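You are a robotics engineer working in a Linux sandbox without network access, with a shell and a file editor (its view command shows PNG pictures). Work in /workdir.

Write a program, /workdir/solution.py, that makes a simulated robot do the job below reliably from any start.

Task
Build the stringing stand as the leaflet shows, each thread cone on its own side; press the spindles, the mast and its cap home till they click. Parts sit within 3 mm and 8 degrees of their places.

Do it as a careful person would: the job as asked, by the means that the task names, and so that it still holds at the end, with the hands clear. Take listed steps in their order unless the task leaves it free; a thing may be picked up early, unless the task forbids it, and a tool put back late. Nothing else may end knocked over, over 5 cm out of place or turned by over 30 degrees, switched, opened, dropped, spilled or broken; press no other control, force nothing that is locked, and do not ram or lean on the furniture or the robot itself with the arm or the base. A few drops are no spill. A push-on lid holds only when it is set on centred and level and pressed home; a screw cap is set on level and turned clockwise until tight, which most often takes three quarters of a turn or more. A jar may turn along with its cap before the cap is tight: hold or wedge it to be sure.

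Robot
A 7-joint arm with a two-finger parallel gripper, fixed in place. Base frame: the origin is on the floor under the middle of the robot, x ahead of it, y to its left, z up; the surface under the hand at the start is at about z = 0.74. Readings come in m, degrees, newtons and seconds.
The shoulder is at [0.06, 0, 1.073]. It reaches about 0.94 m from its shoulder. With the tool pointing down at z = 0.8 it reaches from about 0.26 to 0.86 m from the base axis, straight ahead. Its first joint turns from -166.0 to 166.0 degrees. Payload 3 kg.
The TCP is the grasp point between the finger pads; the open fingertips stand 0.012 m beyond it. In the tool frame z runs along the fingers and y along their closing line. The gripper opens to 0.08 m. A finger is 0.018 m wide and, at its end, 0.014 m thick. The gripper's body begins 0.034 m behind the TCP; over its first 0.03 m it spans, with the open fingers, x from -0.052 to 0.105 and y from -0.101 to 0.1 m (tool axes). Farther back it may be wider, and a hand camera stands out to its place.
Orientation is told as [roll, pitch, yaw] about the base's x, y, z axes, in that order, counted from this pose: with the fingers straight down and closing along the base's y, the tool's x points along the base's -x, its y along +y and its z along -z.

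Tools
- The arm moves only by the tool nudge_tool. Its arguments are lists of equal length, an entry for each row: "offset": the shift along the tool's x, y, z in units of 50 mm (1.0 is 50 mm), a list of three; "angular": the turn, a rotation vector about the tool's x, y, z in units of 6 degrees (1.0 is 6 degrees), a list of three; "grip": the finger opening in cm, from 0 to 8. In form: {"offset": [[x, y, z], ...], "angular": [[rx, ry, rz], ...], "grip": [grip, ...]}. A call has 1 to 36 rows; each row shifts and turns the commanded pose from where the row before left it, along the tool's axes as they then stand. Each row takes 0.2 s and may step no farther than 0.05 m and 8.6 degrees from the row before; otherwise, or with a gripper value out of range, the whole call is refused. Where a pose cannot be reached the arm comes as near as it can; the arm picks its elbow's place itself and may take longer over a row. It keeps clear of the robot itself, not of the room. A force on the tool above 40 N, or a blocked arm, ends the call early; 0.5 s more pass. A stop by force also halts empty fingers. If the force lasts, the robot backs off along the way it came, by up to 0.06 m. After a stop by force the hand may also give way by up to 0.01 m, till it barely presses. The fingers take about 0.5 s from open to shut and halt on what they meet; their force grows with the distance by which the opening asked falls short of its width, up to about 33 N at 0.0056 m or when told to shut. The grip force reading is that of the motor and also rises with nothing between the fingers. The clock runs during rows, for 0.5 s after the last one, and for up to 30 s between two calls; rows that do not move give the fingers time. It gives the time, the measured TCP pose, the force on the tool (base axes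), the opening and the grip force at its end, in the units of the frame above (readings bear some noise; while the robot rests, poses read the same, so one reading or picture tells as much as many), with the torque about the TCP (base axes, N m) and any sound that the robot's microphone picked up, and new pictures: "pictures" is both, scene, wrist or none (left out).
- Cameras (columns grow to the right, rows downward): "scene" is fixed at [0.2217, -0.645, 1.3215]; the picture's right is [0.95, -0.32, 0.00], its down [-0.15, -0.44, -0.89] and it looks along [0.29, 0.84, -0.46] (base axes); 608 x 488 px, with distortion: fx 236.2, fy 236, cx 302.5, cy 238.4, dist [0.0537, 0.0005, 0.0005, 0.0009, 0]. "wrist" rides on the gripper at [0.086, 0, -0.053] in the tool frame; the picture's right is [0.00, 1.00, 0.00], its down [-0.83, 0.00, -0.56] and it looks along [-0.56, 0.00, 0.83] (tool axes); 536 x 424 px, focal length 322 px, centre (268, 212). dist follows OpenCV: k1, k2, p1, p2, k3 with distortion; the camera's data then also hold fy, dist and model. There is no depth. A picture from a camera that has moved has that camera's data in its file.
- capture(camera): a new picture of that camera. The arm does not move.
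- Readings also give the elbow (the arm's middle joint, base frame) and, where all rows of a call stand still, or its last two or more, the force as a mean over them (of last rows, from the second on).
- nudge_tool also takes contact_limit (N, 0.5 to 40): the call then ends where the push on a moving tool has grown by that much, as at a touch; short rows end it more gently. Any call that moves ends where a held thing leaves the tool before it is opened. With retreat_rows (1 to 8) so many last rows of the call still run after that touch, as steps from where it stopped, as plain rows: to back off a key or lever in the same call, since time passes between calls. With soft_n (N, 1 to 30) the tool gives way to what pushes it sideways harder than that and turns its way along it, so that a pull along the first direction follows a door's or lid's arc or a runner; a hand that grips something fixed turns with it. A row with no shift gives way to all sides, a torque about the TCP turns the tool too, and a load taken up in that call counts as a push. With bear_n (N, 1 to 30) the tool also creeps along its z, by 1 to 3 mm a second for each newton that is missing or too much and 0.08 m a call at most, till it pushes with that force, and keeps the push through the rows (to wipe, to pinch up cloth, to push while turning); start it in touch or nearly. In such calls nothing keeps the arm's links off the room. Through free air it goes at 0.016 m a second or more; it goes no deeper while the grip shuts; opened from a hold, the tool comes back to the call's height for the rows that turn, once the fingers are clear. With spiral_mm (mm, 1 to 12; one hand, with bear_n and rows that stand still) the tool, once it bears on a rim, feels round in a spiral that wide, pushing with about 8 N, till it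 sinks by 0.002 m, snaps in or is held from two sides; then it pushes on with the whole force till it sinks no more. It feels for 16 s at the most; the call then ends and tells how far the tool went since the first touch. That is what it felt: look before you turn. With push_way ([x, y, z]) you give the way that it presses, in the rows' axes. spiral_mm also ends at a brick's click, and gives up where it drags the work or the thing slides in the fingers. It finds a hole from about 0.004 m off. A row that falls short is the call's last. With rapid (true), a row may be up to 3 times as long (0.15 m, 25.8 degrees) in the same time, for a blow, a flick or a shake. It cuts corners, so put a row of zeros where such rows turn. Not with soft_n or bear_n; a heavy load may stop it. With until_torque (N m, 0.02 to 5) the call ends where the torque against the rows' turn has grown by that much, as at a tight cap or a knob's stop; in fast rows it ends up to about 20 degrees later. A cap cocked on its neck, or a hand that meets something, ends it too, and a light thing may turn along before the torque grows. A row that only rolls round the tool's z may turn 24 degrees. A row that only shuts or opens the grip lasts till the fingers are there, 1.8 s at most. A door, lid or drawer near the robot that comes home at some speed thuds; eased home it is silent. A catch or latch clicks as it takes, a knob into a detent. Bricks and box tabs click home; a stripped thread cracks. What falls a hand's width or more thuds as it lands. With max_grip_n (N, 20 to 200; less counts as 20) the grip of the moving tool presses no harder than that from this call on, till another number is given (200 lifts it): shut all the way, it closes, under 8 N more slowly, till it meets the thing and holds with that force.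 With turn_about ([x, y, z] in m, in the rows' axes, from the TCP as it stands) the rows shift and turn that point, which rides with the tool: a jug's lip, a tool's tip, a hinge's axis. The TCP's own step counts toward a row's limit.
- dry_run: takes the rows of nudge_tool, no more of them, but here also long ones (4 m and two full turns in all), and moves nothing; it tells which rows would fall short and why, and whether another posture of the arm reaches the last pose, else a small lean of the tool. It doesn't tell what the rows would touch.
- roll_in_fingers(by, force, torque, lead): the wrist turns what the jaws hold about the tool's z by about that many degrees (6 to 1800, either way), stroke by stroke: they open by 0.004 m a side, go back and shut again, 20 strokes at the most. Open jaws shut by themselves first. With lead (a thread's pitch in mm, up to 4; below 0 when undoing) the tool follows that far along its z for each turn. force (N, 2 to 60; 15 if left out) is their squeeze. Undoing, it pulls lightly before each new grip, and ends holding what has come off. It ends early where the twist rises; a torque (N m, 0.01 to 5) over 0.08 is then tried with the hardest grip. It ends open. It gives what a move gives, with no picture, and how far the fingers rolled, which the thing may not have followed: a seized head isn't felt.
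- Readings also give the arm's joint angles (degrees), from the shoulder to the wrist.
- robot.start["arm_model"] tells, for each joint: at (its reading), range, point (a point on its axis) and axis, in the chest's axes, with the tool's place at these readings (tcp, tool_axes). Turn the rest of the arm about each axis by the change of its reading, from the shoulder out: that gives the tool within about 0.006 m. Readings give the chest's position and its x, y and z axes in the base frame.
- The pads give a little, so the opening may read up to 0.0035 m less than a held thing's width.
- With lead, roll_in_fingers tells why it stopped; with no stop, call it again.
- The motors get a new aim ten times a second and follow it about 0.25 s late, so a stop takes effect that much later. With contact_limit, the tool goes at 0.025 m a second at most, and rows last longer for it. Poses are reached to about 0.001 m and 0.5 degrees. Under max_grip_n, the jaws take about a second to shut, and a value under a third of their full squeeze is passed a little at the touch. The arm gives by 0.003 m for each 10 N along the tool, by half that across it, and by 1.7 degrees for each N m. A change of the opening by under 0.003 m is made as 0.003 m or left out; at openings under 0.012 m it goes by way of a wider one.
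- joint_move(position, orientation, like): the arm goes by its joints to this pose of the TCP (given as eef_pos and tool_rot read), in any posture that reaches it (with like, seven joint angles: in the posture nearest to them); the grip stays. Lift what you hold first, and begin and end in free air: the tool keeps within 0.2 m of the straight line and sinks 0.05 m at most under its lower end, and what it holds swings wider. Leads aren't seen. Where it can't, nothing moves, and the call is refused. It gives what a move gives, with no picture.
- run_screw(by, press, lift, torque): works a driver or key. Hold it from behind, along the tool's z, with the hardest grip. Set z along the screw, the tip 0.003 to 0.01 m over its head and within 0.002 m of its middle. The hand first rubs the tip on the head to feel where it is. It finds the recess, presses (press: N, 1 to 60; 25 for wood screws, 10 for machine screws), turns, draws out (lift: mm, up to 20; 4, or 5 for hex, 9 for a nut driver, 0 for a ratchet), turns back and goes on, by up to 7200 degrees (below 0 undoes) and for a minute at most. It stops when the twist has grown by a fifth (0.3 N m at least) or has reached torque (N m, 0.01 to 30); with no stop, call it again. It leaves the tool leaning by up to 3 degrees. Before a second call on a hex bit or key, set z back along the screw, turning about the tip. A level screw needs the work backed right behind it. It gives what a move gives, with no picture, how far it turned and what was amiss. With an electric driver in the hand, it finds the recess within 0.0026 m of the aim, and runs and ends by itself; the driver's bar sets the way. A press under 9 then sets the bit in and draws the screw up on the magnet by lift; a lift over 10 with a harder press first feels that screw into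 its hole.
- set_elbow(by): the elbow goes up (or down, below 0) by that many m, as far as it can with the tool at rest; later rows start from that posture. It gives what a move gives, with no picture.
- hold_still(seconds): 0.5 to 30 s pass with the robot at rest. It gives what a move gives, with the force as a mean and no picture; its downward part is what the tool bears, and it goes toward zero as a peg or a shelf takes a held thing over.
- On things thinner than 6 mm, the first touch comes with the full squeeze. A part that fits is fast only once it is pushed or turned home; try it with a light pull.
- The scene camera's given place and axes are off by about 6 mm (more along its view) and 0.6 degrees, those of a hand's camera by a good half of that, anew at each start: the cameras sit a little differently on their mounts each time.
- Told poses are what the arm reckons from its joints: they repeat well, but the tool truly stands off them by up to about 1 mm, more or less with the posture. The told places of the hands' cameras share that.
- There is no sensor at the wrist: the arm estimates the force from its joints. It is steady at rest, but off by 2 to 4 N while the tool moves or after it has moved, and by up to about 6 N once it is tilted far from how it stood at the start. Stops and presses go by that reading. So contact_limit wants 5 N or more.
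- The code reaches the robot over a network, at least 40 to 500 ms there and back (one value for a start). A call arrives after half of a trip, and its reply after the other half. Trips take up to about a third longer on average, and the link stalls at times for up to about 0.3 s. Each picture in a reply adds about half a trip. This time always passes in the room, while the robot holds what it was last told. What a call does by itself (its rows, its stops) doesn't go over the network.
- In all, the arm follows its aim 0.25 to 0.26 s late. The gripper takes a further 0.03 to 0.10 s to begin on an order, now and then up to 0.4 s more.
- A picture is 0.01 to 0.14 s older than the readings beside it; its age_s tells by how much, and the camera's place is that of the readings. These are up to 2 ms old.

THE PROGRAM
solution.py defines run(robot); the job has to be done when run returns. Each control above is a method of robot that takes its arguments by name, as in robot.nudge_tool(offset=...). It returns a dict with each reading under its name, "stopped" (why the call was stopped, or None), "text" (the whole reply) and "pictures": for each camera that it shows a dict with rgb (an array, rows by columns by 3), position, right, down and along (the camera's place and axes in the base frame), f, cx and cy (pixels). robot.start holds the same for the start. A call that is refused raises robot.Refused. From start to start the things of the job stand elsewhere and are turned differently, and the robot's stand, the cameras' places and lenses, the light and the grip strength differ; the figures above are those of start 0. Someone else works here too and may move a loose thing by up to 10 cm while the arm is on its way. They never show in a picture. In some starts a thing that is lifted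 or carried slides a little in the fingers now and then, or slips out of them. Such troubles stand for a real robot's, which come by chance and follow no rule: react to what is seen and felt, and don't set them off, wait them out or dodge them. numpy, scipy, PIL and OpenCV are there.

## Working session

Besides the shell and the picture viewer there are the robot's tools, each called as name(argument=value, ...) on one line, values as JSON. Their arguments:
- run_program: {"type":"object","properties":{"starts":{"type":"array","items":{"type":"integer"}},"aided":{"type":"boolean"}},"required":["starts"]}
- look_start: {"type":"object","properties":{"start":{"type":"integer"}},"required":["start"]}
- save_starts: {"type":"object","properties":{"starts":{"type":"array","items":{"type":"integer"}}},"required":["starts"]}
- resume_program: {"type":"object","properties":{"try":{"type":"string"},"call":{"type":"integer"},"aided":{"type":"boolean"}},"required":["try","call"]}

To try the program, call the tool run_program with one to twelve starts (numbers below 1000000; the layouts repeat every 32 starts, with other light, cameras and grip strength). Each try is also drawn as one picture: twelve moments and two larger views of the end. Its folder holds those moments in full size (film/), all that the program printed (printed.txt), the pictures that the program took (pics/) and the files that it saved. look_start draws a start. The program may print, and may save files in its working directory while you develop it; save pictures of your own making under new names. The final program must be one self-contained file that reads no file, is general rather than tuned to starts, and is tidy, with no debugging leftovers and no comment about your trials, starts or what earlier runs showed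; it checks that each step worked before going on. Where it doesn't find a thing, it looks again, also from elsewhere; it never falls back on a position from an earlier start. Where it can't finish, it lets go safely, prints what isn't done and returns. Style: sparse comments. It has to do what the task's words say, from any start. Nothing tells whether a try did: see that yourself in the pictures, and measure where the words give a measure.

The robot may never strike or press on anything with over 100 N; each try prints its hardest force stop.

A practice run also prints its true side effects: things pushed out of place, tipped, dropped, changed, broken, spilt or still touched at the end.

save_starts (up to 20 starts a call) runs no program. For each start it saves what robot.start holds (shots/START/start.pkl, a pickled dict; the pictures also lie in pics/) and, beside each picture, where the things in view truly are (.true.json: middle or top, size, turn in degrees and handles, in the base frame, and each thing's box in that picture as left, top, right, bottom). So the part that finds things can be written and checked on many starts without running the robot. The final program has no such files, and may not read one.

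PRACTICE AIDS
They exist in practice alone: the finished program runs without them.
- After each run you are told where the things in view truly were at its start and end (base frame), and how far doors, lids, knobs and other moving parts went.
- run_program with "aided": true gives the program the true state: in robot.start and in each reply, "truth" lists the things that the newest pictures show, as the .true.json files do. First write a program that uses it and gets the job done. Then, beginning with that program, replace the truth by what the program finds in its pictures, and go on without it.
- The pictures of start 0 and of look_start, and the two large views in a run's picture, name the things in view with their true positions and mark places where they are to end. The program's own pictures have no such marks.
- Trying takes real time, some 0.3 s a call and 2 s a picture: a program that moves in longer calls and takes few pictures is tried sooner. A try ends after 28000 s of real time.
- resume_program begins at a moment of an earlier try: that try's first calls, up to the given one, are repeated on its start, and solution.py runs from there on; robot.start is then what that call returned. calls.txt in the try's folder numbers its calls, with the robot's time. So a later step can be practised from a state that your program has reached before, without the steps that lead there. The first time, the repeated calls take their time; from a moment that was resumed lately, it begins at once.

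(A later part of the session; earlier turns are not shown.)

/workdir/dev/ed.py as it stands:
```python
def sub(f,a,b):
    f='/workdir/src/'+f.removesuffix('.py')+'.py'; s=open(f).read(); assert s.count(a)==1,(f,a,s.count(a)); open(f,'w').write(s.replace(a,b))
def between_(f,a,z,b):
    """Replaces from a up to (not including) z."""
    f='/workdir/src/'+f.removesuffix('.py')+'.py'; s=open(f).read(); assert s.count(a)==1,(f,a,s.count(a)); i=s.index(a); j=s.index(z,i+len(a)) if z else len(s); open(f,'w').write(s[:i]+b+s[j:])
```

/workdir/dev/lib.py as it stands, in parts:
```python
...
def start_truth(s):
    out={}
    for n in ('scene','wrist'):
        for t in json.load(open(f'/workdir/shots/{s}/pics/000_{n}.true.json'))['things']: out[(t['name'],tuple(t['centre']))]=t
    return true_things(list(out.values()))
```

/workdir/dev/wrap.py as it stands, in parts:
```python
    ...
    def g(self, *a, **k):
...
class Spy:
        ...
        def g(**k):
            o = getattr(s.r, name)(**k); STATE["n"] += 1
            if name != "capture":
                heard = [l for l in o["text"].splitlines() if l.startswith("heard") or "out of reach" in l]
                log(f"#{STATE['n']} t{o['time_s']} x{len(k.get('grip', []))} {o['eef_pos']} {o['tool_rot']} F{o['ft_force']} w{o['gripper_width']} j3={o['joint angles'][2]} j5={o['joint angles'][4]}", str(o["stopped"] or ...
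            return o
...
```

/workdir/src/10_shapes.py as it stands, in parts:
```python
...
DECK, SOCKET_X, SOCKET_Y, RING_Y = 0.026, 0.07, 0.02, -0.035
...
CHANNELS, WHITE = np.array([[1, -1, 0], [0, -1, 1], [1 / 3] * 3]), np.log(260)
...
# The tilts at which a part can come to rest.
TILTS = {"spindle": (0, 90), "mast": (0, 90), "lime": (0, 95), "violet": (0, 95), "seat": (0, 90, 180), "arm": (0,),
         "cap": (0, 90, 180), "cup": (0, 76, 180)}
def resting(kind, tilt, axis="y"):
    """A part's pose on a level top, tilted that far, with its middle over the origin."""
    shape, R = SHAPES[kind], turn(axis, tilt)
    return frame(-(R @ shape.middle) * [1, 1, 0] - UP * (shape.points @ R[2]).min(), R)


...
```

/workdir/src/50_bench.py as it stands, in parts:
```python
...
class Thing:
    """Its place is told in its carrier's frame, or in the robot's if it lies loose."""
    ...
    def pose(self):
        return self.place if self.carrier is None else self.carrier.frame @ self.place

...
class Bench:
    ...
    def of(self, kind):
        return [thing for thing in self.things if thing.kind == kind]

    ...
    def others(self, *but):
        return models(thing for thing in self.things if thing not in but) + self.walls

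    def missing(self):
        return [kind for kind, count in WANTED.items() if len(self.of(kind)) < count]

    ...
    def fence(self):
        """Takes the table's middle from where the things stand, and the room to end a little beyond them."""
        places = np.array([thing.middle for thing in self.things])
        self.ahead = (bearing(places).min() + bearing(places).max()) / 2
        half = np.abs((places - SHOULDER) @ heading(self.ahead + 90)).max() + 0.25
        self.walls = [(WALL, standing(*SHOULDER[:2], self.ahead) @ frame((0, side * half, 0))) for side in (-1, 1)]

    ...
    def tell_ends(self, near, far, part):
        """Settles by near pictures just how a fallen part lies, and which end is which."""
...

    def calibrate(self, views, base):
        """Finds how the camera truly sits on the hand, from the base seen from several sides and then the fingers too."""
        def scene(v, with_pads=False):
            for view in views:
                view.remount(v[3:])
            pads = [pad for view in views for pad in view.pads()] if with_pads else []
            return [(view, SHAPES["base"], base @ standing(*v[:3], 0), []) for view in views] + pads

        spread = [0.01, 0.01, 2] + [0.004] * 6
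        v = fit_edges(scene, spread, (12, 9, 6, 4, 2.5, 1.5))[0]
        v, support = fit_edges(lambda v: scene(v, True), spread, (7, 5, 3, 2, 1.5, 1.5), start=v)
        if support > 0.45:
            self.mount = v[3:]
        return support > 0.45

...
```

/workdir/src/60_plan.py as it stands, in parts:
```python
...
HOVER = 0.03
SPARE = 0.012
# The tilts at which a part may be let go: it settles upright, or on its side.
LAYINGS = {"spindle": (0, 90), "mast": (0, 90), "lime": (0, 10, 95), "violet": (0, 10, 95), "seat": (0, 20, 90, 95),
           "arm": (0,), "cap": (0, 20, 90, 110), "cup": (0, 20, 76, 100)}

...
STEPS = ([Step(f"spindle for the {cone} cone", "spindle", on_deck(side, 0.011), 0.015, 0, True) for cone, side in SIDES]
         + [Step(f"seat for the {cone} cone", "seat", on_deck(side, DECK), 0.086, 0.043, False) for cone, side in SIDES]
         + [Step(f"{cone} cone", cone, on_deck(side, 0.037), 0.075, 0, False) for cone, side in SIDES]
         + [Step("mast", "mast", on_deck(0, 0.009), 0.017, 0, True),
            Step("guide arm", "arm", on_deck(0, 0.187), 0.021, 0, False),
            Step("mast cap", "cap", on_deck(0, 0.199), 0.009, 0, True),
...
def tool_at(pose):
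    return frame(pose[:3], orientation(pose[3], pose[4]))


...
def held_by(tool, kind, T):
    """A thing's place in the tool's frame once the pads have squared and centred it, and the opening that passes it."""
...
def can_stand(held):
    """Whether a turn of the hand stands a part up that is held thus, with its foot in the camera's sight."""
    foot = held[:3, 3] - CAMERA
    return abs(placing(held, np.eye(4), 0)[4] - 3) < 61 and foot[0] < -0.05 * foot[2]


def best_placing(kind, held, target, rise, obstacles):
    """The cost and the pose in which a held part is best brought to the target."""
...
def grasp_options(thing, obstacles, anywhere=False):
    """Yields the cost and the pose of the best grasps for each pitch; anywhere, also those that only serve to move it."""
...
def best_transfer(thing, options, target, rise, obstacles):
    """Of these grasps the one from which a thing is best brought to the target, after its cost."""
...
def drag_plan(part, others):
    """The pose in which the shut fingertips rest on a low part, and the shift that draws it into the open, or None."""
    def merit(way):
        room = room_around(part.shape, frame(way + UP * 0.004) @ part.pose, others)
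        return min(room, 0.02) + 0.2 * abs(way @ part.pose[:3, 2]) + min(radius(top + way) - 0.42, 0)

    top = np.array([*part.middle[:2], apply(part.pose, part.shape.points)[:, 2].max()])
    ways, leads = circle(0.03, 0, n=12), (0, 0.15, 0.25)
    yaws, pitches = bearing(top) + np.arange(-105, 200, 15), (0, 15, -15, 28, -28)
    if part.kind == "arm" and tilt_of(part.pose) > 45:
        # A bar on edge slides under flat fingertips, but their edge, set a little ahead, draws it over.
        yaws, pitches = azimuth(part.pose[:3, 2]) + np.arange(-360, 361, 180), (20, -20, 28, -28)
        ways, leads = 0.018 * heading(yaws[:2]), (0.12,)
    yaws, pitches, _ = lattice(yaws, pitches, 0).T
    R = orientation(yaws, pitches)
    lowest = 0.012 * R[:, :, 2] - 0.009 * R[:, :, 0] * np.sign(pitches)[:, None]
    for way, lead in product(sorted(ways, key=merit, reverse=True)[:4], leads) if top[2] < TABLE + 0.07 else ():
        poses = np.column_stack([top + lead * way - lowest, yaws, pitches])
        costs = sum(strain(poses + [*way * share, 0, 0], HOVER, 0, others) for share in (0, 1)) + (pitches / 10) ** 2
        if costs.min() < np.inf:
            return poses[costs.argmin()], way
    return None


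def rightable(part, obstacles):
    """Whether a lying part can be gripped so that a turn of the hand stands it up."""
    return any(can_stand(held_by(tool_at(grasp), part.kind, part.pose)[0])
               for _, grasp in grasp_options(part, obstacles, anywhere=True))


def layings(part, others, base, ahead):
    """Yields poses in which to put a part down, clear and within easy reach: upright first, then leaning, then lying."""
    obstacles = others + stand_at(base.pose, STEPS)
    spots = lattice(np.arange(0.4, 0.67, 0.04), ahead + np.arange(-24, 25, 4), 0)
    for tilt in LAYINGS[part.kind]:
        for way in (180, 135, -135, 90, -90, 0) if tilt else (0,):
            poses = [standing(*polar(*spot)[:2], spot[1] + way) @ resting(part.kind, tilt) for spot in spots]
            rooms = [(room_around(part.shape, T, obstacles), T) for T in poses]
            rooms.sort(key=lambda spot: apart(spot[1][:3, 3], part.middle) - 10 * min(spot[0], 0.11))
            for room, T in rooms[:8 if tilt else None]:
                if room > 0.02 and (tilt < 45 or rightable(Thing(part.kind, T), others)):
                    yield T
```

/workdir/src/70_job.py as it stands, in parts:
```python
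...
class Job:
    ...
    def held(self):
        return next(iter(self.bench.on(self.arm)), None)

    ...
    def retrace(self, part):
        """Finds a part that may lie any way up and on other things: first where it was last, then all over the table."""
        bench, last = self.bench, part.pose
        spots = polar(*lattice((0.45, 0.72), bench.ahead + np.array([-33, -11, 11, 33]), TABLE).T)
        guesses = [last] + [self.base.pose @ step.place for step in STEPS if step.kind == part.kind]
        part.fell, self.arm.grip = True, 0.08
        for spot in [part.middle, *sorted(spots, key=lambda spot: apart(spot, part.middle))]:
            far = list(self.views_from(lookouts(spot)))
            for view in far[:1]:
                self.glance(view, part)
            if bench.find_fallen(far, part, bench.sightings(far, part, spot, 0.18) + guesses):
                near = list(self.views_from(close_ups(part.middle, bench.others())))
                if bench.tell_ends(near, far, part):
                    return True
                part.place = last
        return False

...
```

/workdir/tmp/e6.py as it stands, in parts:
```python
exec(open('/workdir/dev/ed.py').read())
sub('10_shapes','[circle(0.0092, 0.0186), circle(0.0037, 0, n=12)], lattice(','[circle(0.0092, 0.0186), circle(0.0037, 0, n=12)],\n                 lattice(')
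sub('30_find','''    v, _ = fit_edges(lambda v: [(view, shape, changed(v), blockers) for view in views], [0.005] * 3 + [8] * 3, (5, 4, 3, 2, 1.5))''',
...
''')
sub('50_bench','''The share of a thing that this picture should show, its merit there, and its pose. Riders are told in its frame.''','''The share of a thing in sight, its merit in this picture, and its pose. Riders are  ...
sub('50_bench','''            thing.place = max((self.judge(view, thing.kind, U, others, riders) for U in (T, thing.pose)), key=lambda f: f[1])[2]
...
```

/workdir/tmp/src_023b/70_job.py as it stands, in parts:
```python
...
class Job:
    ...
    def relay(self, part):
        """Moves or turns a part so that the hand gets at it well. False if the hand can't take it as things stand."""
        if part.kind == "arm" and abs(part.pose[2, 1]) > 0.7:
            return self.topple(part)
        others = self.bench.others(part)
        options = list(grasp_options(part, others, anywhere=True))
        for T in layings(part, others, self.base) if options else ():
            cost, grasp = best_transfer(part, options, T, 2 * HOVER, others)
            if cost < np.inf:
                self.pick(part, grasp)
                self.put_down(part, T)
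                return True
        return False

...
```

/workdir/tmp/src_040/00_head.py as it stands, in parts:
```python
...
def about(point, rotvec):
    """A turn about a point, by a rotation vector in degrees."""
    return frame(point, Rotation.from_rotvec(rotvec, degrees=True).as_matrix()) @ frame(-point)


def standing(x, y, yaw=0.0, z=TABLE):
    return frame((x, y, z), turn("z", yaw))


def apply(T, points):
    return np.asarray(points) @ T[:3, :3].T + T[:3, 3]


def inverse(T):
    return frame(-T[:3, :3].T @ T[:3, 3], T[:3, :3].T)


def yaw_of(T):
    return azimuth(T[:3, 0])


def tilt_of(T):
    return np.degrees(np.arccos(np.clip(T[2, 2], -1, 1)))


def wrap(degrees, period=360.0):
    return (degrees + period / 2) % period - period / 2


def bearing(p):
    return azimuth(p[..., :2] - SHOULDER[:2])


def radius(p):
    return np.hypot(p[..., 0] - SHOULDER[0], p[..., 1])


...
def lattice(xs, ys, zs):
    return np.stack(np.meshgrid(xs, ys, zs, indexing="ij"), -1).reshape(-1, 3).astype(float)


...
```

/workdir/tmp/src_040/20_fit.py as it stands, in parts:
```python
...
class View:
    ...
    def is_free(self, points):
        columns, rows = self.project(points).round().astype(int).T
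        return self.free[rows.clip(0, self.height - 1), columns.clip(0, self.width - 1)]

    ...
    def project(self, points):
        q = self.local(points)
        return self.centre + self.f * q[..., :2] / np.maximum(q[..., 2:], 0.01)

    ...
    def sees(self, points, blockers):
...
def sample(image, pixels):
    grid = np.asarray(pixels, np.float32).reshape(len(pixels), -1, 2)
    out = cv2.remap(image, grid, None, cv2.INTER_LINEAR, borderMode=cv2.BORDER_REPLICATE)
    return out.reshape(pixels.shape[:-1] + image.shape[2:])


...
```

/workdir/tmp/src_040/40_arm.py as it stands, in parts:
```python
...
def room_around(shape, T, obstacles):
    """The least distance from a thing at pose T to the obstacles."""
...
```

```bash
cd /workdir && cat src/40_arm.py; cat dev/t_face.py; cat dev/wrap.py; cat dev/dropper.py; cat mk.sh; cat dev/ed.py
```

```text
# ---------------------------------------------------------------- reach and clearance

HAND_DOWN = np.diag([-1.0, 1.0, -1.0])
CAMERA = np.array([0.086, 0.0, -0.053])


def orientation(yaw, pitch, roll=0.0):
    """The tool's axes. With pitch above zero the hand leans away from its camera."""
    angles = np.stack(np.broadcast_arrays(roll, pitch, yaw), -1)
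    matrices = Rotation.from_euler("xyz", angles.reshape(-1, 3), degrees=True).as_matrix()
    return matrices.reshape(angles.shape[:-1] + (3, 3)) @ HAND_DOWN


def posture(poses):
    """For poses (x, y, z, yaw, pitch): how easily the arm reaches them (out of reach below 0, at ease
    from 1), and balls (x, y, z, radius) that cover its wrist and forearm."""
    upper, fore = 0.3266, 0.3928
    p, R = poses[:, :3], orientation(poses[:, 3], poses[:, 4])
    z = R[:, :, 2]
    corner = p - 0.207 * z
    left = heading(bearing(p) + 90)
    ahead = np.cross(z, left)
    in_plane = np.abs((z * left).sum(1)) < 0.02
    out = unit(ahead)
    for _ in range(8):
        wrist = corner - 0.088 * out
        span = np.linalg.norm(wrist - SHOULDER, axis=1)
        bend = np.arccos(np.clip((span ** 2 + fore ** 2 - upper ** 2) / (2 * span * fore), -1, 1))
        slope = np.arctan2(wrist[:, 2] - SHOULDER[2], radius(wrist)) - bend - np.radians(12.1)
        # The elbow yields a little, so the wrist swings as if the forearm were flatter.
        flatter = heading(bearing(wrist), slope + np.radians(8))
        out = unit(np.where(in_plane[:, None], ahead, flatter - (flatter * z).sum(1, keepdims=True) * z))
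    forearm, side = heading(bearing(wrist), slope), np.cross(out, z)
    flex = np.degrees(np.arctan2((flatter * out).sum(1), (flatter * z).sum(1)))
    swing = np.degrees(np.arccos(np.clip((out * unit(ahead)).sum(1), -1, 1)))
    nominal = poses[:, 3] - bearing(p)
    twist = nominal + wrap(np.degrees(np.arctan2(-(R[:, :, 0] * side).sum(1), -(R[:, :, 0] * out).sum(1))) - nominal)
    ease = np.min([(0.7165 - span) / 0.03, (span - 0.21) / 0.07, (flex + 16) / 50, (90 - swing) / 40,
                   (twist + 110) / 25, (202 - twist) / 20], 0)
    centres = np.stack([corner, wrist, wrist + 0.06 * side, wrist - 0.06 * side,
                        wrist - 0.1 * forearm, wrist - 0.2 * forearm], 1)
    radii = np.broadcast_to([0.052, 0.055, 0.055, 0.055, 0.06, 0.06], centres.shape[:2])
    return ease, np.concatenate([centres, radii[..., None]], 2)


def hand_balls(opening):
    balls = [(x, y, -0.044, 0.010) for x in (-0.011, 0.011) for y in np.linspace(-0.093, 0.093, 15)]
    balls += [(0, y, -0.066, 0.027) for y in np.linspace(-0.077, 0.077, 9)]
    balls += [(0, y, -0.096, 0.032) for y in np.linspace(-0.072, 0.072, 7)]
    balls += [(0, 0, z, 0.046) for z in (-0.115, -0.14, -0.17)] + [(0, -0.06, -0.13, 0.032)]
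    balls += [(-0.042, y, z, 0.012) for y in (-0.014, 0, 0.014) for z in (-0.052, -0.068, -0.084)]
    balls += [(0.089, y, -0.06, 0.02) for y in (-0.008, 0.008)] + [(0.04, 0, -0.09, 0.013), (0.06, 0, -0.078, 0.013)]
    for side in (-1, 1):
        y = opening / 2
        balls += [(x, side * (y + 0.0075), z, 0.0065) for x in (-0.003, 0.003) for z in (0.0055, -0.004)]
        balls += [(0, side * (y + 0.014), z, 0.012) for z in (-0.015, -0.028)]
    return np.array(balls, float)


def thing_balls(shape, T):
    """Balls that cover a thing at pose T."""
    balls = []
    for solid in shape.solids:
        size = max(solid.half.min(), min(np.median(solid.half), 0.012))
        spans = np.maximum(solid.half - size, 0)
        counts = np.ceil(1.5 * spans / size - 0.2).astype(int) + 1
        centres = solid.middle + lattice(*map(np.linspace, -spans, spans, counts))
        balls += [[*centre, 1.15 * size] for centre in apply(T, centres)]
    return np.array(balls)


def room_around(shape, T, obstacles):
    """The least distance from a thing at pose T to the obstacles."""
    def one_way(a, A, b, B):
        points = apply(inverse(B) @ A, np.vstack([a.points, a.core]))
        return min(solid.distance(points).min() for solid in b.solids)

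    return min(min(one_way(shape, T, *other), one_way(*other, shape, T)) for other in obstacles)


def clearance(poses, balls, obstacles, links=None):
    """For each pose, the gap from the balls (tool frame) to each obstacle, and each ball's height."""
    centres = np.einsum("nij,bj->nbi", orientation(poses[:, 3], poses[:, 4]), balls[:, :3]) + poses[:, None, :3]
    radii = np.broadcast_to(balls[:, 3], centres.shape[:2])
    heights = centres[..., 2] - radii - TABLE
    if links is not None:
        centres, radii = np.concatenate([centres, links[..., :3]], 1), np.concatenate([radii, links[..., 3]], 1)
    gaps = np.full((len(poses), len(obstacles) + 1), 0.06)
    for i, (shape, T) in enumerate(obstacles):
        near = ((centres - apply(T, shape.middle)) ** 2).sum(-1) < (radii + shape.size + 0.06) ** 2
        if near.any():
            local = apply(inverse(T), centres[near])
            gap = np.full(radii.shape, 0.06)
            gap[near] = np.min([s.distance(local) for s in shape.solids], 0) - radii[near]
            gaps[:, i] = gap.min(1)
    return gaps, heights


def between(a, b, step):
    """Poses from a (left out) to b, on an arc round the robot."""
    turn_step = min(350 * step, 7)
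    count = int(np.ceil(max(np.linalg.norm(b[:3] - a[:3]) / step * 1.1, np.abs(b[3:] - a[3:]).sum() / turn_step, 1)))
    s = np.arange(1, count + 1)[:, None] / count
    poses = a + s * (b - a)
    s = s[:, 0]
    poses[:, :3] = polar(radius(a) + s * (radius(b) - radius(a)), bearing(a) + s * (bearing(b) - bearing(a)), poses[:, 2])
    return poses


def raised(pose, by):
    return pose + np.array([0, 0, by, 0, 0])


def carried(pose, change):
    """A pose after a shift and a turn about the vertical."""
    return np.array([*apply(change, pose[:3]), pose[3] + yaw_of(change), pose[4]])


def strain(poses, rise, opening, obstacles):
    """What it costs to come straight down to each pose from that far above it; inf where it can't be done."""
    balls = hand_balls(opening)
    levels = np.linspace(0, rise, int(rise / 0.02) + 2)
    stack = np.vstack([raised(poses, level) for level in levels])
    ease, links = posture(stack)
    gaps, heights = clearance(stack, balls, obstacles, links)
    gaps[:, -1] = heights[:, balls[:, 2] < -0.03].min(1)
    ease, gaps = ease.reshape(len(levels), -1).min(0), gaps.reshape(len(levels), len(poses), -1).min(0)
    cost = 6 * np.exp(-ease.clip(0) / 0.3) + 12 * np.exp(-gaps.clip(0) / 0.006).sum(1)
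    return np.where((ease > 0) & (gaps.min(1) > 0.0015), cost, np.inf)


def margins(points, balls, obstacles):
    """The least ease and the least gap on the way through these poses."""
    poses = np.vstack([between(a, b, 0.015) for a, b in zip(points, points[1:])])
    ease, links = posture(poses)
    return ease.min(), clearance(poses, balls, obstacles, links)[0].min()


def plan_route(start, goal, balls, obstacles, least_height):
    """Waypoints up, across and down; the way across is drawn in or out where the reach asks for it."""
    def at(pose, r, z):
        return np.array([*polar(r, bearing(pose), z), *pose[3:]])

    def wanted(*poses):
        ease, gap = np.min([margins([pose, pose], balls, obstacles) for pose in poses], 0)
        return min(ease - 0.05, 0.5), min(gap - 0.001, 0.025)

    def fault(points, ease_wanted, gap_wanted):
        ease, gap = margins(points, balls, obstacles)
        return 2 * max(ease_wanted - ease, 0) + max(gap_wanted - gap, 0) / max(gap_wanted, 0.003)

    def exits(pose, z):
        """Ways from a pose to that height, with their faults: straight up, aslant, or first the way the hand leans."""
        own, z, aims = radius(pose), max(z, pose[2]), wanted(pose)
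        aside = pose + np.array([*unit(-orientation(*pose[3:])[:2, 2]) * 0.03, 0.02, 0, 0])
        ways = []
        for r in [own] + [r for r in (0.8, 0.72, 0.64, 0.56, 0.48) if abs(r - own) > 0.03]:
            tries = [[at(pose, own, level), at(pose, r, z)] for level in (z, (z + pose[2]) / 2, pose[2])]
            tries.append([aside, at(aside, r + radius(aside) - own, z)])
            ways.append(min(((fault([pose, *way], *aims) + 0.015 * i, abs(r - own), way) for i, way in enumerate(tries)),
                            key=lambda way: way[0]))
        return ways

    ends = np.array([start, goal])
    lowest = max(ends[:, 2].min(), (ends[:, 2] + least_height - clearance(ends, balls, [])[1].min(1)).max())
    ease, gap = wanted(start, goal)
    best = (0.8, None)
    for z in lowest + np.arange(0, 0.3, 0.04):
        downs = exits(goal, z)
        pairs = [(up[0] + down[0], up[1] + down[1], up[2], down[2]) for up in exits(start, z) for down in downs]
        for wrong, _, up, down in sorted(pairs, key=lambda pair: 2.5 * pair[0] + pair[1]):
            if wrong < best[0]:
                wrong += fault([up[1], down[1]], ease, np.clip(gap + 0.01, 0.015, 0.025))
            if wrong < best[0]:
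                best = (wrong, [*up, *down[::-1], goal])
            if wrong < 0.1:
                return best[1]
    if best[1] is None:
        raise Trouble("no clear way for the arm")
    return best[1]


# ---------------------------------------------------------------- the arm

class Arm:
    def __init__(self, robot):
        self.robot = robot
        self.state = robot.start
        self.grip = 0.08
        self.least_opening = 0.0
        self.sounds = ""

    @property
    def position(self):
        return np.array(self.state["eef_pos"], float)

    @property
    def tool(self):
        roll, pitch, yaw = self.state["tool_rot"]
        return frame(self.position, orientation(yaw, pitch, roll))

    frame = tool

    @property
    def pose(self):
        _, pitch, yaw = self.state["tool_rot"]
        joints = self.state["joint angles"]
        rough = bearing(self.position) - joints[6] - joints[4] * np.cos(np.radians(joints[5]))
        return np.array([*self.position, rough + wrap(yaw - rough), pitch])

    @property
    def opening(self):
        return self.state["gripper_width"]

    @property
    def force(self):
        return np.array(self.state["ft_force"], float)

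    @property
    def twisted(self):
        return abs(self.state["joint angles"][2]) > 60

    def take(self, reply):
        self.state = reply
        self.sounds += " ".join(line for line in reply["text"].splitlines() if line.startswith("heard"))
        if self.opening < self.least_opening:
            self.least_opening = 0.0
            raise Slipped("it slipped in the fingers")
        return reply["stopped"] is None and "out of reach" not in reply["text"]

    def follow(self, poses, **options):
        """Runs through the poses, from where the tool is measured to be. False if it stopped early."""
        for first in range(0, len(poses), 36):
            chunk = poses[first:first + 36]
            places = np.vstack([self.position, chunk[:, :3]])
            axes = np.concatenate([self.tool[None, :3, :3], orientation(chunk[:, 3], chunk[:, 4])])
            shifts = np.einsum("nji,nj->ni", axes[:-1], np.diff(places, axis=0))
            turns = Rotation.from_matrix(axes[:-1].transpose(0, 2, 1) @ axes[1:]).as_rotvec(degrees=True)
            shifts *= np.minimum(1, 0.0495 / (np.linalg.norm(shifts, axis=1, keepdims=True) + 1e-12))
            turns *= np.minimum(1, 8.5 / (np.linalg.norm(turns, axis=1, keepdims=True) + 1e-12))
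            if not self.take(self.robot.nudge_tool(offset=(shifts / 0.05).tolist(), angular=(turns / 6).tolist(),
                                                   grip=[self.grip * 100] * len(chunk), **options)):
                return False
        return True

    def move(self, *waypoints, step=0.04, **options):
        points = [self.pose, *waypoints]
        legs = [between(a, b, step) for a, b in zip(points, points[1:]) if np.abs(a - b).max() > 1e-6]
        return self.follow(np.vstack(legs), **options) if legs else True

    def shift(self, by, rows=1, **options):
        """Shifts the commanded pose, whatever load the tool is under."""
        rows = max(rows, int(np.linalg.norm(by) / 0.04) + 1)
        row = (self.tool[:3, :3].T @ by / rows / 0.05).tolist()
        return self.take(self.robot.nudge_tool(offset=[row] * rows, angular=[[0.0] * 3] * rows,
                                               grip=[self.grip * 100] * rows, **options))

    def untwist(self):
        """Brings the shoulder's joints back to their plain posture; the tool ends where it is."""
        joints, ahead = self.state["joint angles"], float(bearing(self.position))
        with suppress(self.robot.Refused):
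            self.take(self.robot.joint_move(position=self.state["eef_pos"], orientation=self.state["tool_rot"],
                                            like=[ahead, 0, 0, joints[3], 0, joints[5], ahead - float(self.pose[3])]))

        self.grip = float(np.clip(opening, 0, 0.08))
        self.shift(np.zeros(3), rows=2)
exec(open('/workdir/dev/lib.py').read())
import re,os
def share(view,T,others):
    out=[]
    ticks=np.linspace(-0.008,0.008,17)
    for side in (-1,1):
        P=apply(T,lattice(side*SOCKET_X+ticks,ticks,0.012))
        if view.sees(P,others).all() and view.is_free(P).all():
            level=sample(view.level,view.project(P)); pink=level[:,0]-level[:,1]
            out.append((np.mean(pink<np.mean(np.percentile(pink,(10,90)))),np.linalg.norm(P[0]-view.eye)))
    return out
for run in sorted(glob.glob('/workdir/runs/0[2-4]*_start*')):
    if not os.path.exists(run+'/log.txt'): continue
    for l in open(run+'/log.txt'):
        m=re.search(r'tell_ends \(((?:view\d+ ?)+)\).* arm\[',l)
        if not m: continue
        ns=[int(x) for x in re.findall(r'\d+',m.group(1))]
        later=sorted(n for n in (int(re.findall(r'v(\d+)',os.path.basename(f))[0]) for f in glob.glob(run+'/v*.pkl')) if n>ns[-1])
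        if not later: continue
        try: _,b=logged(run,later[0])
        except Exception as e: continue
        a=b.of('arm')[0]
        if a.carrier is not None or tilt_of(a.pose)>45: continue
        print(run[14:],ns,'t%.0f'%tilt_of(a.pose),[('%.2f@%.2f'%s) for n in ns for s in share(logged(run,n)[0],a.pose,b.others(a))])
print('upright, from the lookout:')
r=[]
for run in sorted(glob.glob('/workdir/runs/039_start*')+glob.glob('/workdir/runs/030_start*')):
    m=re.search(r'fit_near view(\d+) arm',open(run+'/log.txt').read()); n=int(m.group(1))
    v,b=logged(run,n); a=b.of('arm')[0]; T=b.fit_near(v,a)[1]
    v2,b2=logged(run,n-3) if os.path.exists(f'{run}/v{n-3}.pkl') else (None,None)
    r.append(run[24:]+':'+' '.join('%.2f@%.2f'%s for s in share(v,T,b.others(a))+(share(v2,a.pose,b.others(a)) if v2 else [])))
print(*r,sep='\n')


# ---- development tracing
import pickle, time, sys, traceback
np.set_printoptions(precision=4, suppress=True, linewidth=200)
LOG = open("log.txt", "w")
STATE = dict(n=0, job=None, depth=0, pics=0)
def log(*a): print("  " * STATE["depth"] + " ".join(map(str, a)), file=LOG, flush=True)
def short(x):
    if isinstance(x, Thing): return x.kind + short(x.pose)
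    if isinstance(x, Step): return x.name
    if isinstance(x, View): return f"view{getattr(x, 'n', '')}"
    if isinstance(x, np.ndarray) and x.shape == (4, 4): return "[%.4f %.4f %.4f y%.1f t%.1f]" % (*x[:3, 3], yaw_of(x), tilt_of(x))
    if isinstance(x, np.ndarray) and x.shape == (5,): return "(%.4f %.4f %.4f y%.1f p%.1f)" % tuple(x)
    if isinstance(x, (float, np.floating)): return "%.4g" % x
    if isinstance(x, (tuple, list)): return "(" + " ".join(map(short, x[:6])) + ")"
    if isinstance(x, Shape): return "."
    return str(x)[:60]
def trace(cls, name, enter=True):
    if not hasattr(cls, name): return
    f = getattr(cls, name)
    def g(self, *a, **k):
        head = name + " " + " ".join(short(x) for x in a if not (isinstance(x, list) and x and isinstance(x[0], tuple)))
        if enter:
            log(">", head); STATE["depth"] += 1
        try:
            r = f(self, *a, **k)
        except Trouble as e:
            if not getattr(e, "told", 0): log("!! Trouble", name, e); print(f"#{STATE['n']} {name}: {e}"); e.told = 1
            raise
        finally:
            if enter: STATE["depth"] -= 1
        if name == "check" and r is not False: pass
        elif not enter: log(head, "->", short(r), "s%.2f" % STATE.get("support", 0))
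        elif r is not None: log("<", short(r))
        return r
    setattr(cls, name, g)
for n, v in list(vars(Job).items()):
    if callable(v) and not n.startswith("_") and n not in ("views_from", "steer"): trace(Job, n, n not in ("shows", "choose"))
for n, v in list(vars(Bench).items()):
    if callable(v) and not n.startswith("_") and n not in ("of", "on", "others", "missing", "look", "judge", "colour", "agreement", "sightings"): trace(Bench, n, False)
_fe = fit_edges
def fit_edges(*a, **k):
    r = _fe(*a, **k); STATE["support"] = r[1]; return r
class Spy:
    def __init__(s, r): s.r, s.start, s.Refused = r, r.start, r.Refused
    def __getattr__(s, name):
        def g(**k):
            o = getattr(s.r, name)(**k); STATE["n"] += 1
            if name != "capture":
                heard = [l for l in o["text"].splitlines() if l.startswith("heard") or "out of reach" in l]
                log(f"#{STATE['n']} t{o['time_s']} x{len(k.get('grip', []))} {o['eef_pos']} {o['tool_rot']} F{o['ft_force']} w{o['gripper_width']} j3={o['joint angles'][2]} j5={o['joint angles'][4]}", str(o["stopped"] or "")[:90], *heard)
            return o
        return g
_look = Bench.look
def look(self):
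    v = _look(self); v.n = STATE["n"]; STATE["pics"] += 1
    pickle.dump(dict(rgb=v.rgb.astype(np.uint8), told=v.told, f=v.f, centre=v.centre, tool=v.tool, opening=v.opening, mount=self.mount, table=self.table,
                     things=[(t.kind, t.place, -1 if t.carrier is None else -2 if t.carrier is self.arm else self.things.index(t.carrier)) for t in self.things]), open(f"v{v.n}.pkl", "wb"))
    return v
Bench.look = look
_run = run
def run(robot):
    t0, c0 = time.time(), time.process_time()
    try:
        _run(Spy(robot))
    except Exception:
        log(traceback.format_exc()); print(traceback.format_exc().splitlines()[-1])
    print(f"{STATE['n']} calls {STATE['pics']} pics {time.time() - t0:.0f}s cpu {time.process_time() - c0:.0f}s")


# ---- development: lets parts fall on their way
_line_up = Job.line_up
DROP = {}
def line_up(self, part, step):
    arm = self.arm
    if not DROP:
        DROP["rng"] = rng = np.random.default_rng(int(abs(arm.robot.start["pictures"]["scene"]["rgb"].astype(float).sum())) % 100003)
        DROP["steps"] = {STEPS[i].name for i in rng.choice(10, 3, replace=False, p=np.array([2, 2, 1, 1, 1, 1, 3, 1.5, 1.5, 1.5]) / 15.5)}
    rng = DROP["rng"]
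    if step.name in DROP["steps"]:
        DROP["steps"].remove(step.name)
        rise = step.entry - step.drop + HOVER
        cost, pose = best_placing(part.kind, part.place, frame(UP * step.drop) @ self.base.pose @ step.place, rise, self.bench.others(part))
        balls = np.vstack([hand_balls(arm.opening), thing_balls(part.shape, part.place)])
        route = [arm.pose, *plan_route(arm.pose, raised(pose, rise + .03), balls, self.bench.others(part), CRUISE)]
        poses = np.vstack([between(a, b, .04) for a, b in zip(route, route[1:]) if np.abs(a - b).max() > 1e-6])
        n = max(1, int(len(poses) * rng.uniform(.25, .8)))
        lean = rng.choice([0, 20, -20])
        poses[:n + 3, 4] += lean * np.minimum(np.arange(1, len(poses[:n + 3]) + 1) / max(n, 5), 1)
        arm.follow(poses[:n])
        least, arm.least_opening, arm.grip = arm.least_opening, 0, min(.08, GRIPS[part.kind].width + .012)
        print(f"#{STATE['n']} DROP {part.kind} {lean}"); log("DROP", short(part))
        arm.follow(poses[n:n + 3])
        arm.least_opening, arm.grip = least, 0
        arm.move(raised(arm.pose, .02), step=.004)
    return _line_up(self, part, step)
Job.line_up = line_up
cd /workdir; cat src/*.py "$@" > solution.py; python3 -c "import ast;ast.parse(open('/workdir/solution.py').read())"
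def sub(f,a,b):
    f='/workdir/src/'+f.removesuffix('.py')+'.py'; s=open(f).read(); assert s.count(a)==1,(f,a,s.count(a)); open(f,'w').write(s.replace(a,b))
def between_(f,a,z,b):
    """Replaces from a up to (not including) z."""
    f='/workdir/src/'+f.removesuffix('.py')+'.py'; s=open(f).read(); assert s.count(a)==1,(f,a,s.count(a)); i=s.index(a); j=s.index(z,i+len(a)) if z else len(s); open(f,'w').write(s[:i]+b+s[j:])
```

```bash
cd /workdir && cp -r src tmp/src_044 && python3 - <<'EOF'
exec(open('dev/ed.py').read())
sub('10_shapes','"seat": (0, 90, 180), "arm": (0,),','"seat": (0, 90, 180), "arm": (0, 90),')
sub('50_bench','''    def calibrate(self, views, base):''','''    def tell_faces(self, views, part, last):
        """Settles which of the guide arm's faces is which: only its top has wide pale rings round the eyelets."""
        ways = [part.pose, about(part.middle, 180 * part.pose[:3, 0]) @ part.pose]
        down, up = sorted(ways, key=lambda T: T[2, 2])
        ticks, pale = np.linspace(-0.008, 0.008, 17), []
        for view, side in product(views, (-1, 1)):
            points = apply(up, lattice(side * SOCKET_X + ticks, ticks, part.shape.high[2]))
            if up[2, 2] > 0.7 and view.sees(points, self.others(part)).all() and view.is_free(points).all():
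                pink = sample(view.level, view.project(points)) @ CHANNELS[0]
                pale.append(np.mean(pink < np.percentile(pink, (10, 90)).mean()))
        if pale:
            part.place = up if np.median(pale) > 0.36 else down
        else:
            part.place = max(ways, key=lambda T: T[:3, 2] @ last[:3, 2])

    def calibrate(self, views, base):''')
sub('70_job','''                if bench.tell_ends(near, far, part):
                    return True''','''                if bench.tell_ends(near, far, part):
                    if part.kind == "arm":
                        bench.tell_faces(near, part, last)
                    return True''')
sub('60_plan','''# The tilts at which a part may be let go: it settles upright, or on its side.''','''# The tilts at which a part may be let go: it settles upright, or on its side. The guide arm is turned over by way of its end.''')
sub('60_plan','"arm": (0,), "cap": (0, 20, 90, 110)','"arm": (0, 90, 180), "cap": (0, 20, 90, 110)')
sub('60_plan','if part.kind == "arm" and tilt_of(part.pose) > 45:','if part.kind == "arm" and abs(part.pose[2, 1]) > 0.7:')
between_('60_plan','def rightable(','def layings(','''def rightable(part, obstacles):
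    """Whether a lying part can be gripped so that a turn of the hand rights it; the flat guide arm needs the camera up."""
    grips = (tool_at(grasp) for _, grasp in grasp_options(part, obstacles, anywhere=True))
    holds = (held_by(tool, part.kind, part.pose)[0] for tool in grips)
    return any(can_stand(held) and (part.kind != "arm" or held[0, 2] > 0) for held in holds)


''')
sub('60_plan','(tilt < 45 or rightable(Thing(part.kind, T), others))','(not 45 < tilt < 135 or rightable(Thing(part.kind, T), others))')
EOF
cat dev/lib.py; cat dev/resume.py | cut -c1-220 | head -60; ls runs | tail -5
```

```text
import pickle,sys,glob,time
for f in sorted(glob.glob('/workdir/src/*.py')): exec(compile(open(f).read(),f,'exec'))
def survey(s):
    d=pickle.load(open(sorted(glob.glob(f'/workdir/runs/*_start{s}/survey.pkl'))[-1],'rb'))
    return [View(x['pic'],x['tool'],x['opening'],np.zeros(6)) for x in d['shots']],d['truth']
NAMES={'stringing stand base':'base','cone seat':'seat','lime thread cone':'lime','violet thread cone':'violet','thread guide arm':'arm','small bead cup':'cup','cone spindle':'spindle','square mast':'mast','mast cap':'cap','spindle block':'block','stringing stand leaflet':'leaflet'}
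def true_things(truth):
    return [(NAMES[t['name']],standing(*t['centre'][:2],t['yaw'],t['foot_top_z'][0])@frame((0,-.0965*('leaflet' in t['name']),0))) for t in truth if t['name'] in NAMES]
def draw(items,size=490):
    ims=[]
    for view,shape,T,bl in items:
        P,n=outline(view,shape,T,bl); u=view.project(apply(T,P))
        if len(u)==0: u=view.project(apply(T,shape.points))
        lo,hi=u.min(0),u.max(0); c=(lo+hi)/2; k=min(8,size/((hi-lo).max()+16))
        Mx=np.array([[k,0,size/2-k*c[0]],[0,k,size/2-k*c[1]]]); im=cv2.warpAffine((255*(view.rgb[:,:,::-1]/255)**.7).astype(np.uint8),Mx,(size,size),flags=cv2.INTER_CUBIC)
        for q in u@Mx[:,:2].T+Mx[:,2]: cv2.circle(im,(int(q[0]*16),int(q[1]*16)),14,(0,0,255),-1,cv2.LINE_AA,4)
        ims.append(im[::-1,::-1])
    return ims
def sheet(ims,out='/workdir/tmp/a.png',cols=4):
    ims=list(ims); cols=min(cols,len(ims))
    while len(ims)%cols: ims.append(ims[0]*0)
    cv2.imwrite(out,np.vstack([np.hstack(ims[i:i+cols]) for i in range(0,len(ims),cols)]))
class FakeArm:
    pass
def logged(run,n):
    """The view and the bench as they were at call n of a run."""
    d=pickle.load(open(glob.glob(f'/workdir/runs/{run}*/v{n}.pkl')[0] if '/' not in run else f'{run}/v{n}.pkl','rb'))
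    R=d['told'][:3,:3]
    v=View(dict(rgb=d['rgb'],right=R[:,0],down=R[:,1],along=R[:,2],position=d['told'][:3,3],f=d['f'],cx=d['centre'][0]+.5,cy=d['centre'][1]+.5),d['tool'],d['opening'],d['mount'])
    a=FakeArm(); a.frame=a.tool=d['tool']; a.opening=d['opening']
    b=Bench(a); b.mount=d['mount']; b.table=d['table']
    b.things=[Thing(k,T) for k,T,c in d['things']]
    for t,(k,T,c) in zip(b.things,d['things']): t.carrier=None if c==-1 else a if c==-2 else b.things[c]
    if not b.missing(): b.fence()
    return v,b
def overlay(v,items,k=2,flip=True):
    im=cv2.resize((255*(v.rgb[:,:,::-1]/255)**.7).astype(np.uint8),None,fx=k,fy=k,interpolation=cv2.INTER_CUBIC)
    for shape,T in items:
        if shape is WALL: continue
        P,n=outline(v,shape,T,items,step=4)
        for q in (v.project(apply(T,P))+.5)*k-.5: cv2.circle(im,(int(q[0]*16),int(q[1]*16)),14,(0,0,255),-1,cv2.LINE_AA,4)
    return np.ascontiguousarray(im[::-1,::-1]) if flip else im
import json
def plain_view(f,mount=np.zeros(6),opening=0.08):
    """A view from a run's own picture and its .json (the tool is reckoned from the camera)."""
    j=json.load(open(f[:-3]+'json')); R=np.stack([j['right'],j['down'],j['along']],1)
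    a=np.arctan2(.56,.83); C=frame(CAMERA,np.array([[0,1,0],[-np.cos(a),0,-np.sin(a)],[-np.sin(a),0,np.cos(a)]]).T)
    R=Rotation.from_matrix(R).as_matrix()
    return View(dict(j,rgb=cv2.imread(f)[:,:,::-1]),frame(j['position'],R)@inverse(C),opening,mount)
def start_truth(s):
    out={}
    for n in ('scene','wrist'):
        for t in json.load(open(f'/workdir/shots/{s}/pics/000_{n}.true.json'))['things']: out[(t['name'],tuple(t['centre']))]=t
    return true_things(list(out.values()))


def survey(self):
    b=self.bench; b.mount=np.array([-0.0005229709380840078, 0.0015964708908198949, -0.0031124557854769965, -0.005523892271053747, 0.0010952310495456663, -0.0021253112381103964]); b.table=np.array([5.064835548400879, 4.97
    rows=[('leaflet', [[0.05926, 0.99824, 0.0, 0.83364], [-0.99824, 0.05926, 0.0, -0.04624], [0.0, 0.0, 1.0, 0.74], [0.0, 0.0, 0.0, 1.0]], -1), ('base', [[0.10767, 0.99419, 0.0, 0.60454], [-0.99419, 0.10767, 0.0, 0.00404
    b.things=[Thing(k,np.array(T)) for k,T,c in rows]
    for t,(k,T,c) in zip(b.things,rows): t.carrier=None if c<0 else b.things[c]
    b.fence(); self.arm.grip=self.arm.opening; b.of("arm")[0].fell=True
Job.survey=survey
_carry=Job.carry_out
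def carry_out(self,step):
    if STEPS.index(step)<7: return self.faults.pop(step.name)
    return _carry(self,step)
Job.carry_out=carry_out
ATTEMPTS=1
040_start175
041_start164
042_start164
043_start164
044_start164
```

```bash
cd /workdir && cat > dev/t_flip.py <<'EOF'
exec(open('/workdir/dev/lib.py').read())
def sh(T): return "[r%.2f b%.0f y%.0f t%.0f]"%(radius(T[:3,3]),bearing(T[:3,3]),wrap(yaw_of(T)-bearing(T[:3,3])),tilt_of(T))
rng=np.random.default_rng(int(sys.argv[1]))
for s in range(int(sys.argv[2]),int(sys.argv[3])):
    b=Bench(None); b.things=[Thing(k,T) for k,T in start_truth(s)]
    if b.missing(): print(s,'missing',b.missing()); continue
    b.fence(); base=b.of('base')[0]; arm=b.of('arm')[0]
    b.things=[t for t in b.things if t.kind in('leaflet','base','block','arm','cap','cup')]+[Thing(st.kind,st.place,base) for st in STEPS[:7]]
    for _ in range(100):
        T=standing(*(arm.pose[:2,3]+rng.uniform(-.08,.08,2)),rng.uniform(0,360))@resting('arm',180,'x')
        if room_around(arm.shape,T,b.others(arm))>0.002: break
    arm.place=T; line=f'{s} {sh(T)}'; t0=time.time()
    for k in range(5):
        arm.fell=True
        others=b.others(arm); options=list(grasp_options(arm,others,anywhere=True)); done=False
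        for U in layings(arm,others,base,b.ahead) if options else ():
            cost,grasp=best_transfer(arm,options,U,2*HOVER,others)
            if cost<np.inf:
                held=held_by(tool_at(grasp),'arm',arm.pose)[0]; pose=best_placing('arm',held,U,2*HOVER,others)[1]
                line+=' g(y%.0f p%.0f o%.0f)->(y%.0f p%.0f) c%.0f %s'%(grasp[3]-bearing(grasp),grasp[4],1000*inverse(held)[0,3],pose[3]-bearing(pose),pose[4],cost,sh(U))
                arm.place=U; done=True; break
        if not done: line+=' STUCK'; break
        if tilt_of(arm.pose)<1: break
    print(line,'%.0fs'%(time.time()-t0),flush=True)
EOF
export OMP_NUM_THREADS=1; (timeout 500 python3 dev/t_flip.py 0 1000 1016 > tmp/f1.txt 2>&1 & timeout 500 python3 dev/t_flip.py 1 1016 1032 > tmp/f2.txt 2>&1; wait); cat tmp/f1.txt tmp/f2.txt
```

```text
1000 missing ['leaflet', 'block']
1001 [r0.49 b-9 y24 t180] g(y24 p40 o0)->(y180 p-50) c11 [r0.45 b-7 y-180 t90] g(y0 p15 o-65)->(y0 p15) c12 [r0.45 b-7 y-180 t90] g(y0 p15 o-65)->(y0 p15) c12 [r0.45 b-7 y-180 t90] g(y0 p15 o-65)->(y0 p15) c12 [r0.45 b-7 y-180 t90] g(y0 p15 o-65)->(y0 p15) c12 [r0.45 b-7 y-180 t90] 65s
1002 missing ['leaflet']
1003 missing ['leaflet', 'block']
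1004 missing ['leaflet', 'block']
1005 missing ['leaflet', 'block']
1006 missing ['leaflet', 'block']
1007 missing ['leaflet', 'block']
1008 missing ['leaflet', 'block']
1009 missing ['leaflet']
1010 missing ['leaflet', 'block']
1011 missing ['leaflet', 'block']
1012 missing ['leaflet']
1013 missing ['leaflet', 'block']
1014 missing ['leaflet']
1015 missing ['leaflet', 'block', 'cap']
1016 missing ['leaflet', 'block']
1017 missing ['leaflet', 'block']
1018 missing ['leaflet', 'block']
1019 missing ['leaflet', 'block']
1020 missing ['leaflet', 'block']
1021 missing ['leaflet']
1022 missing ['leaflet', 'block']
1023 missing ['leaflet', 'block']
1024 missing ['leaflet', 'block']
1025 missing ['leaflet']
1026 missing ['leaflet', 'block']
1027 missing ['leaflet', 'block']
1028 missing ['leaflet']
1029 missing ['leaflet', 'block']
1030 missing ['leaflet', 'block']
1031 missing ['leaflet', 'block']
```

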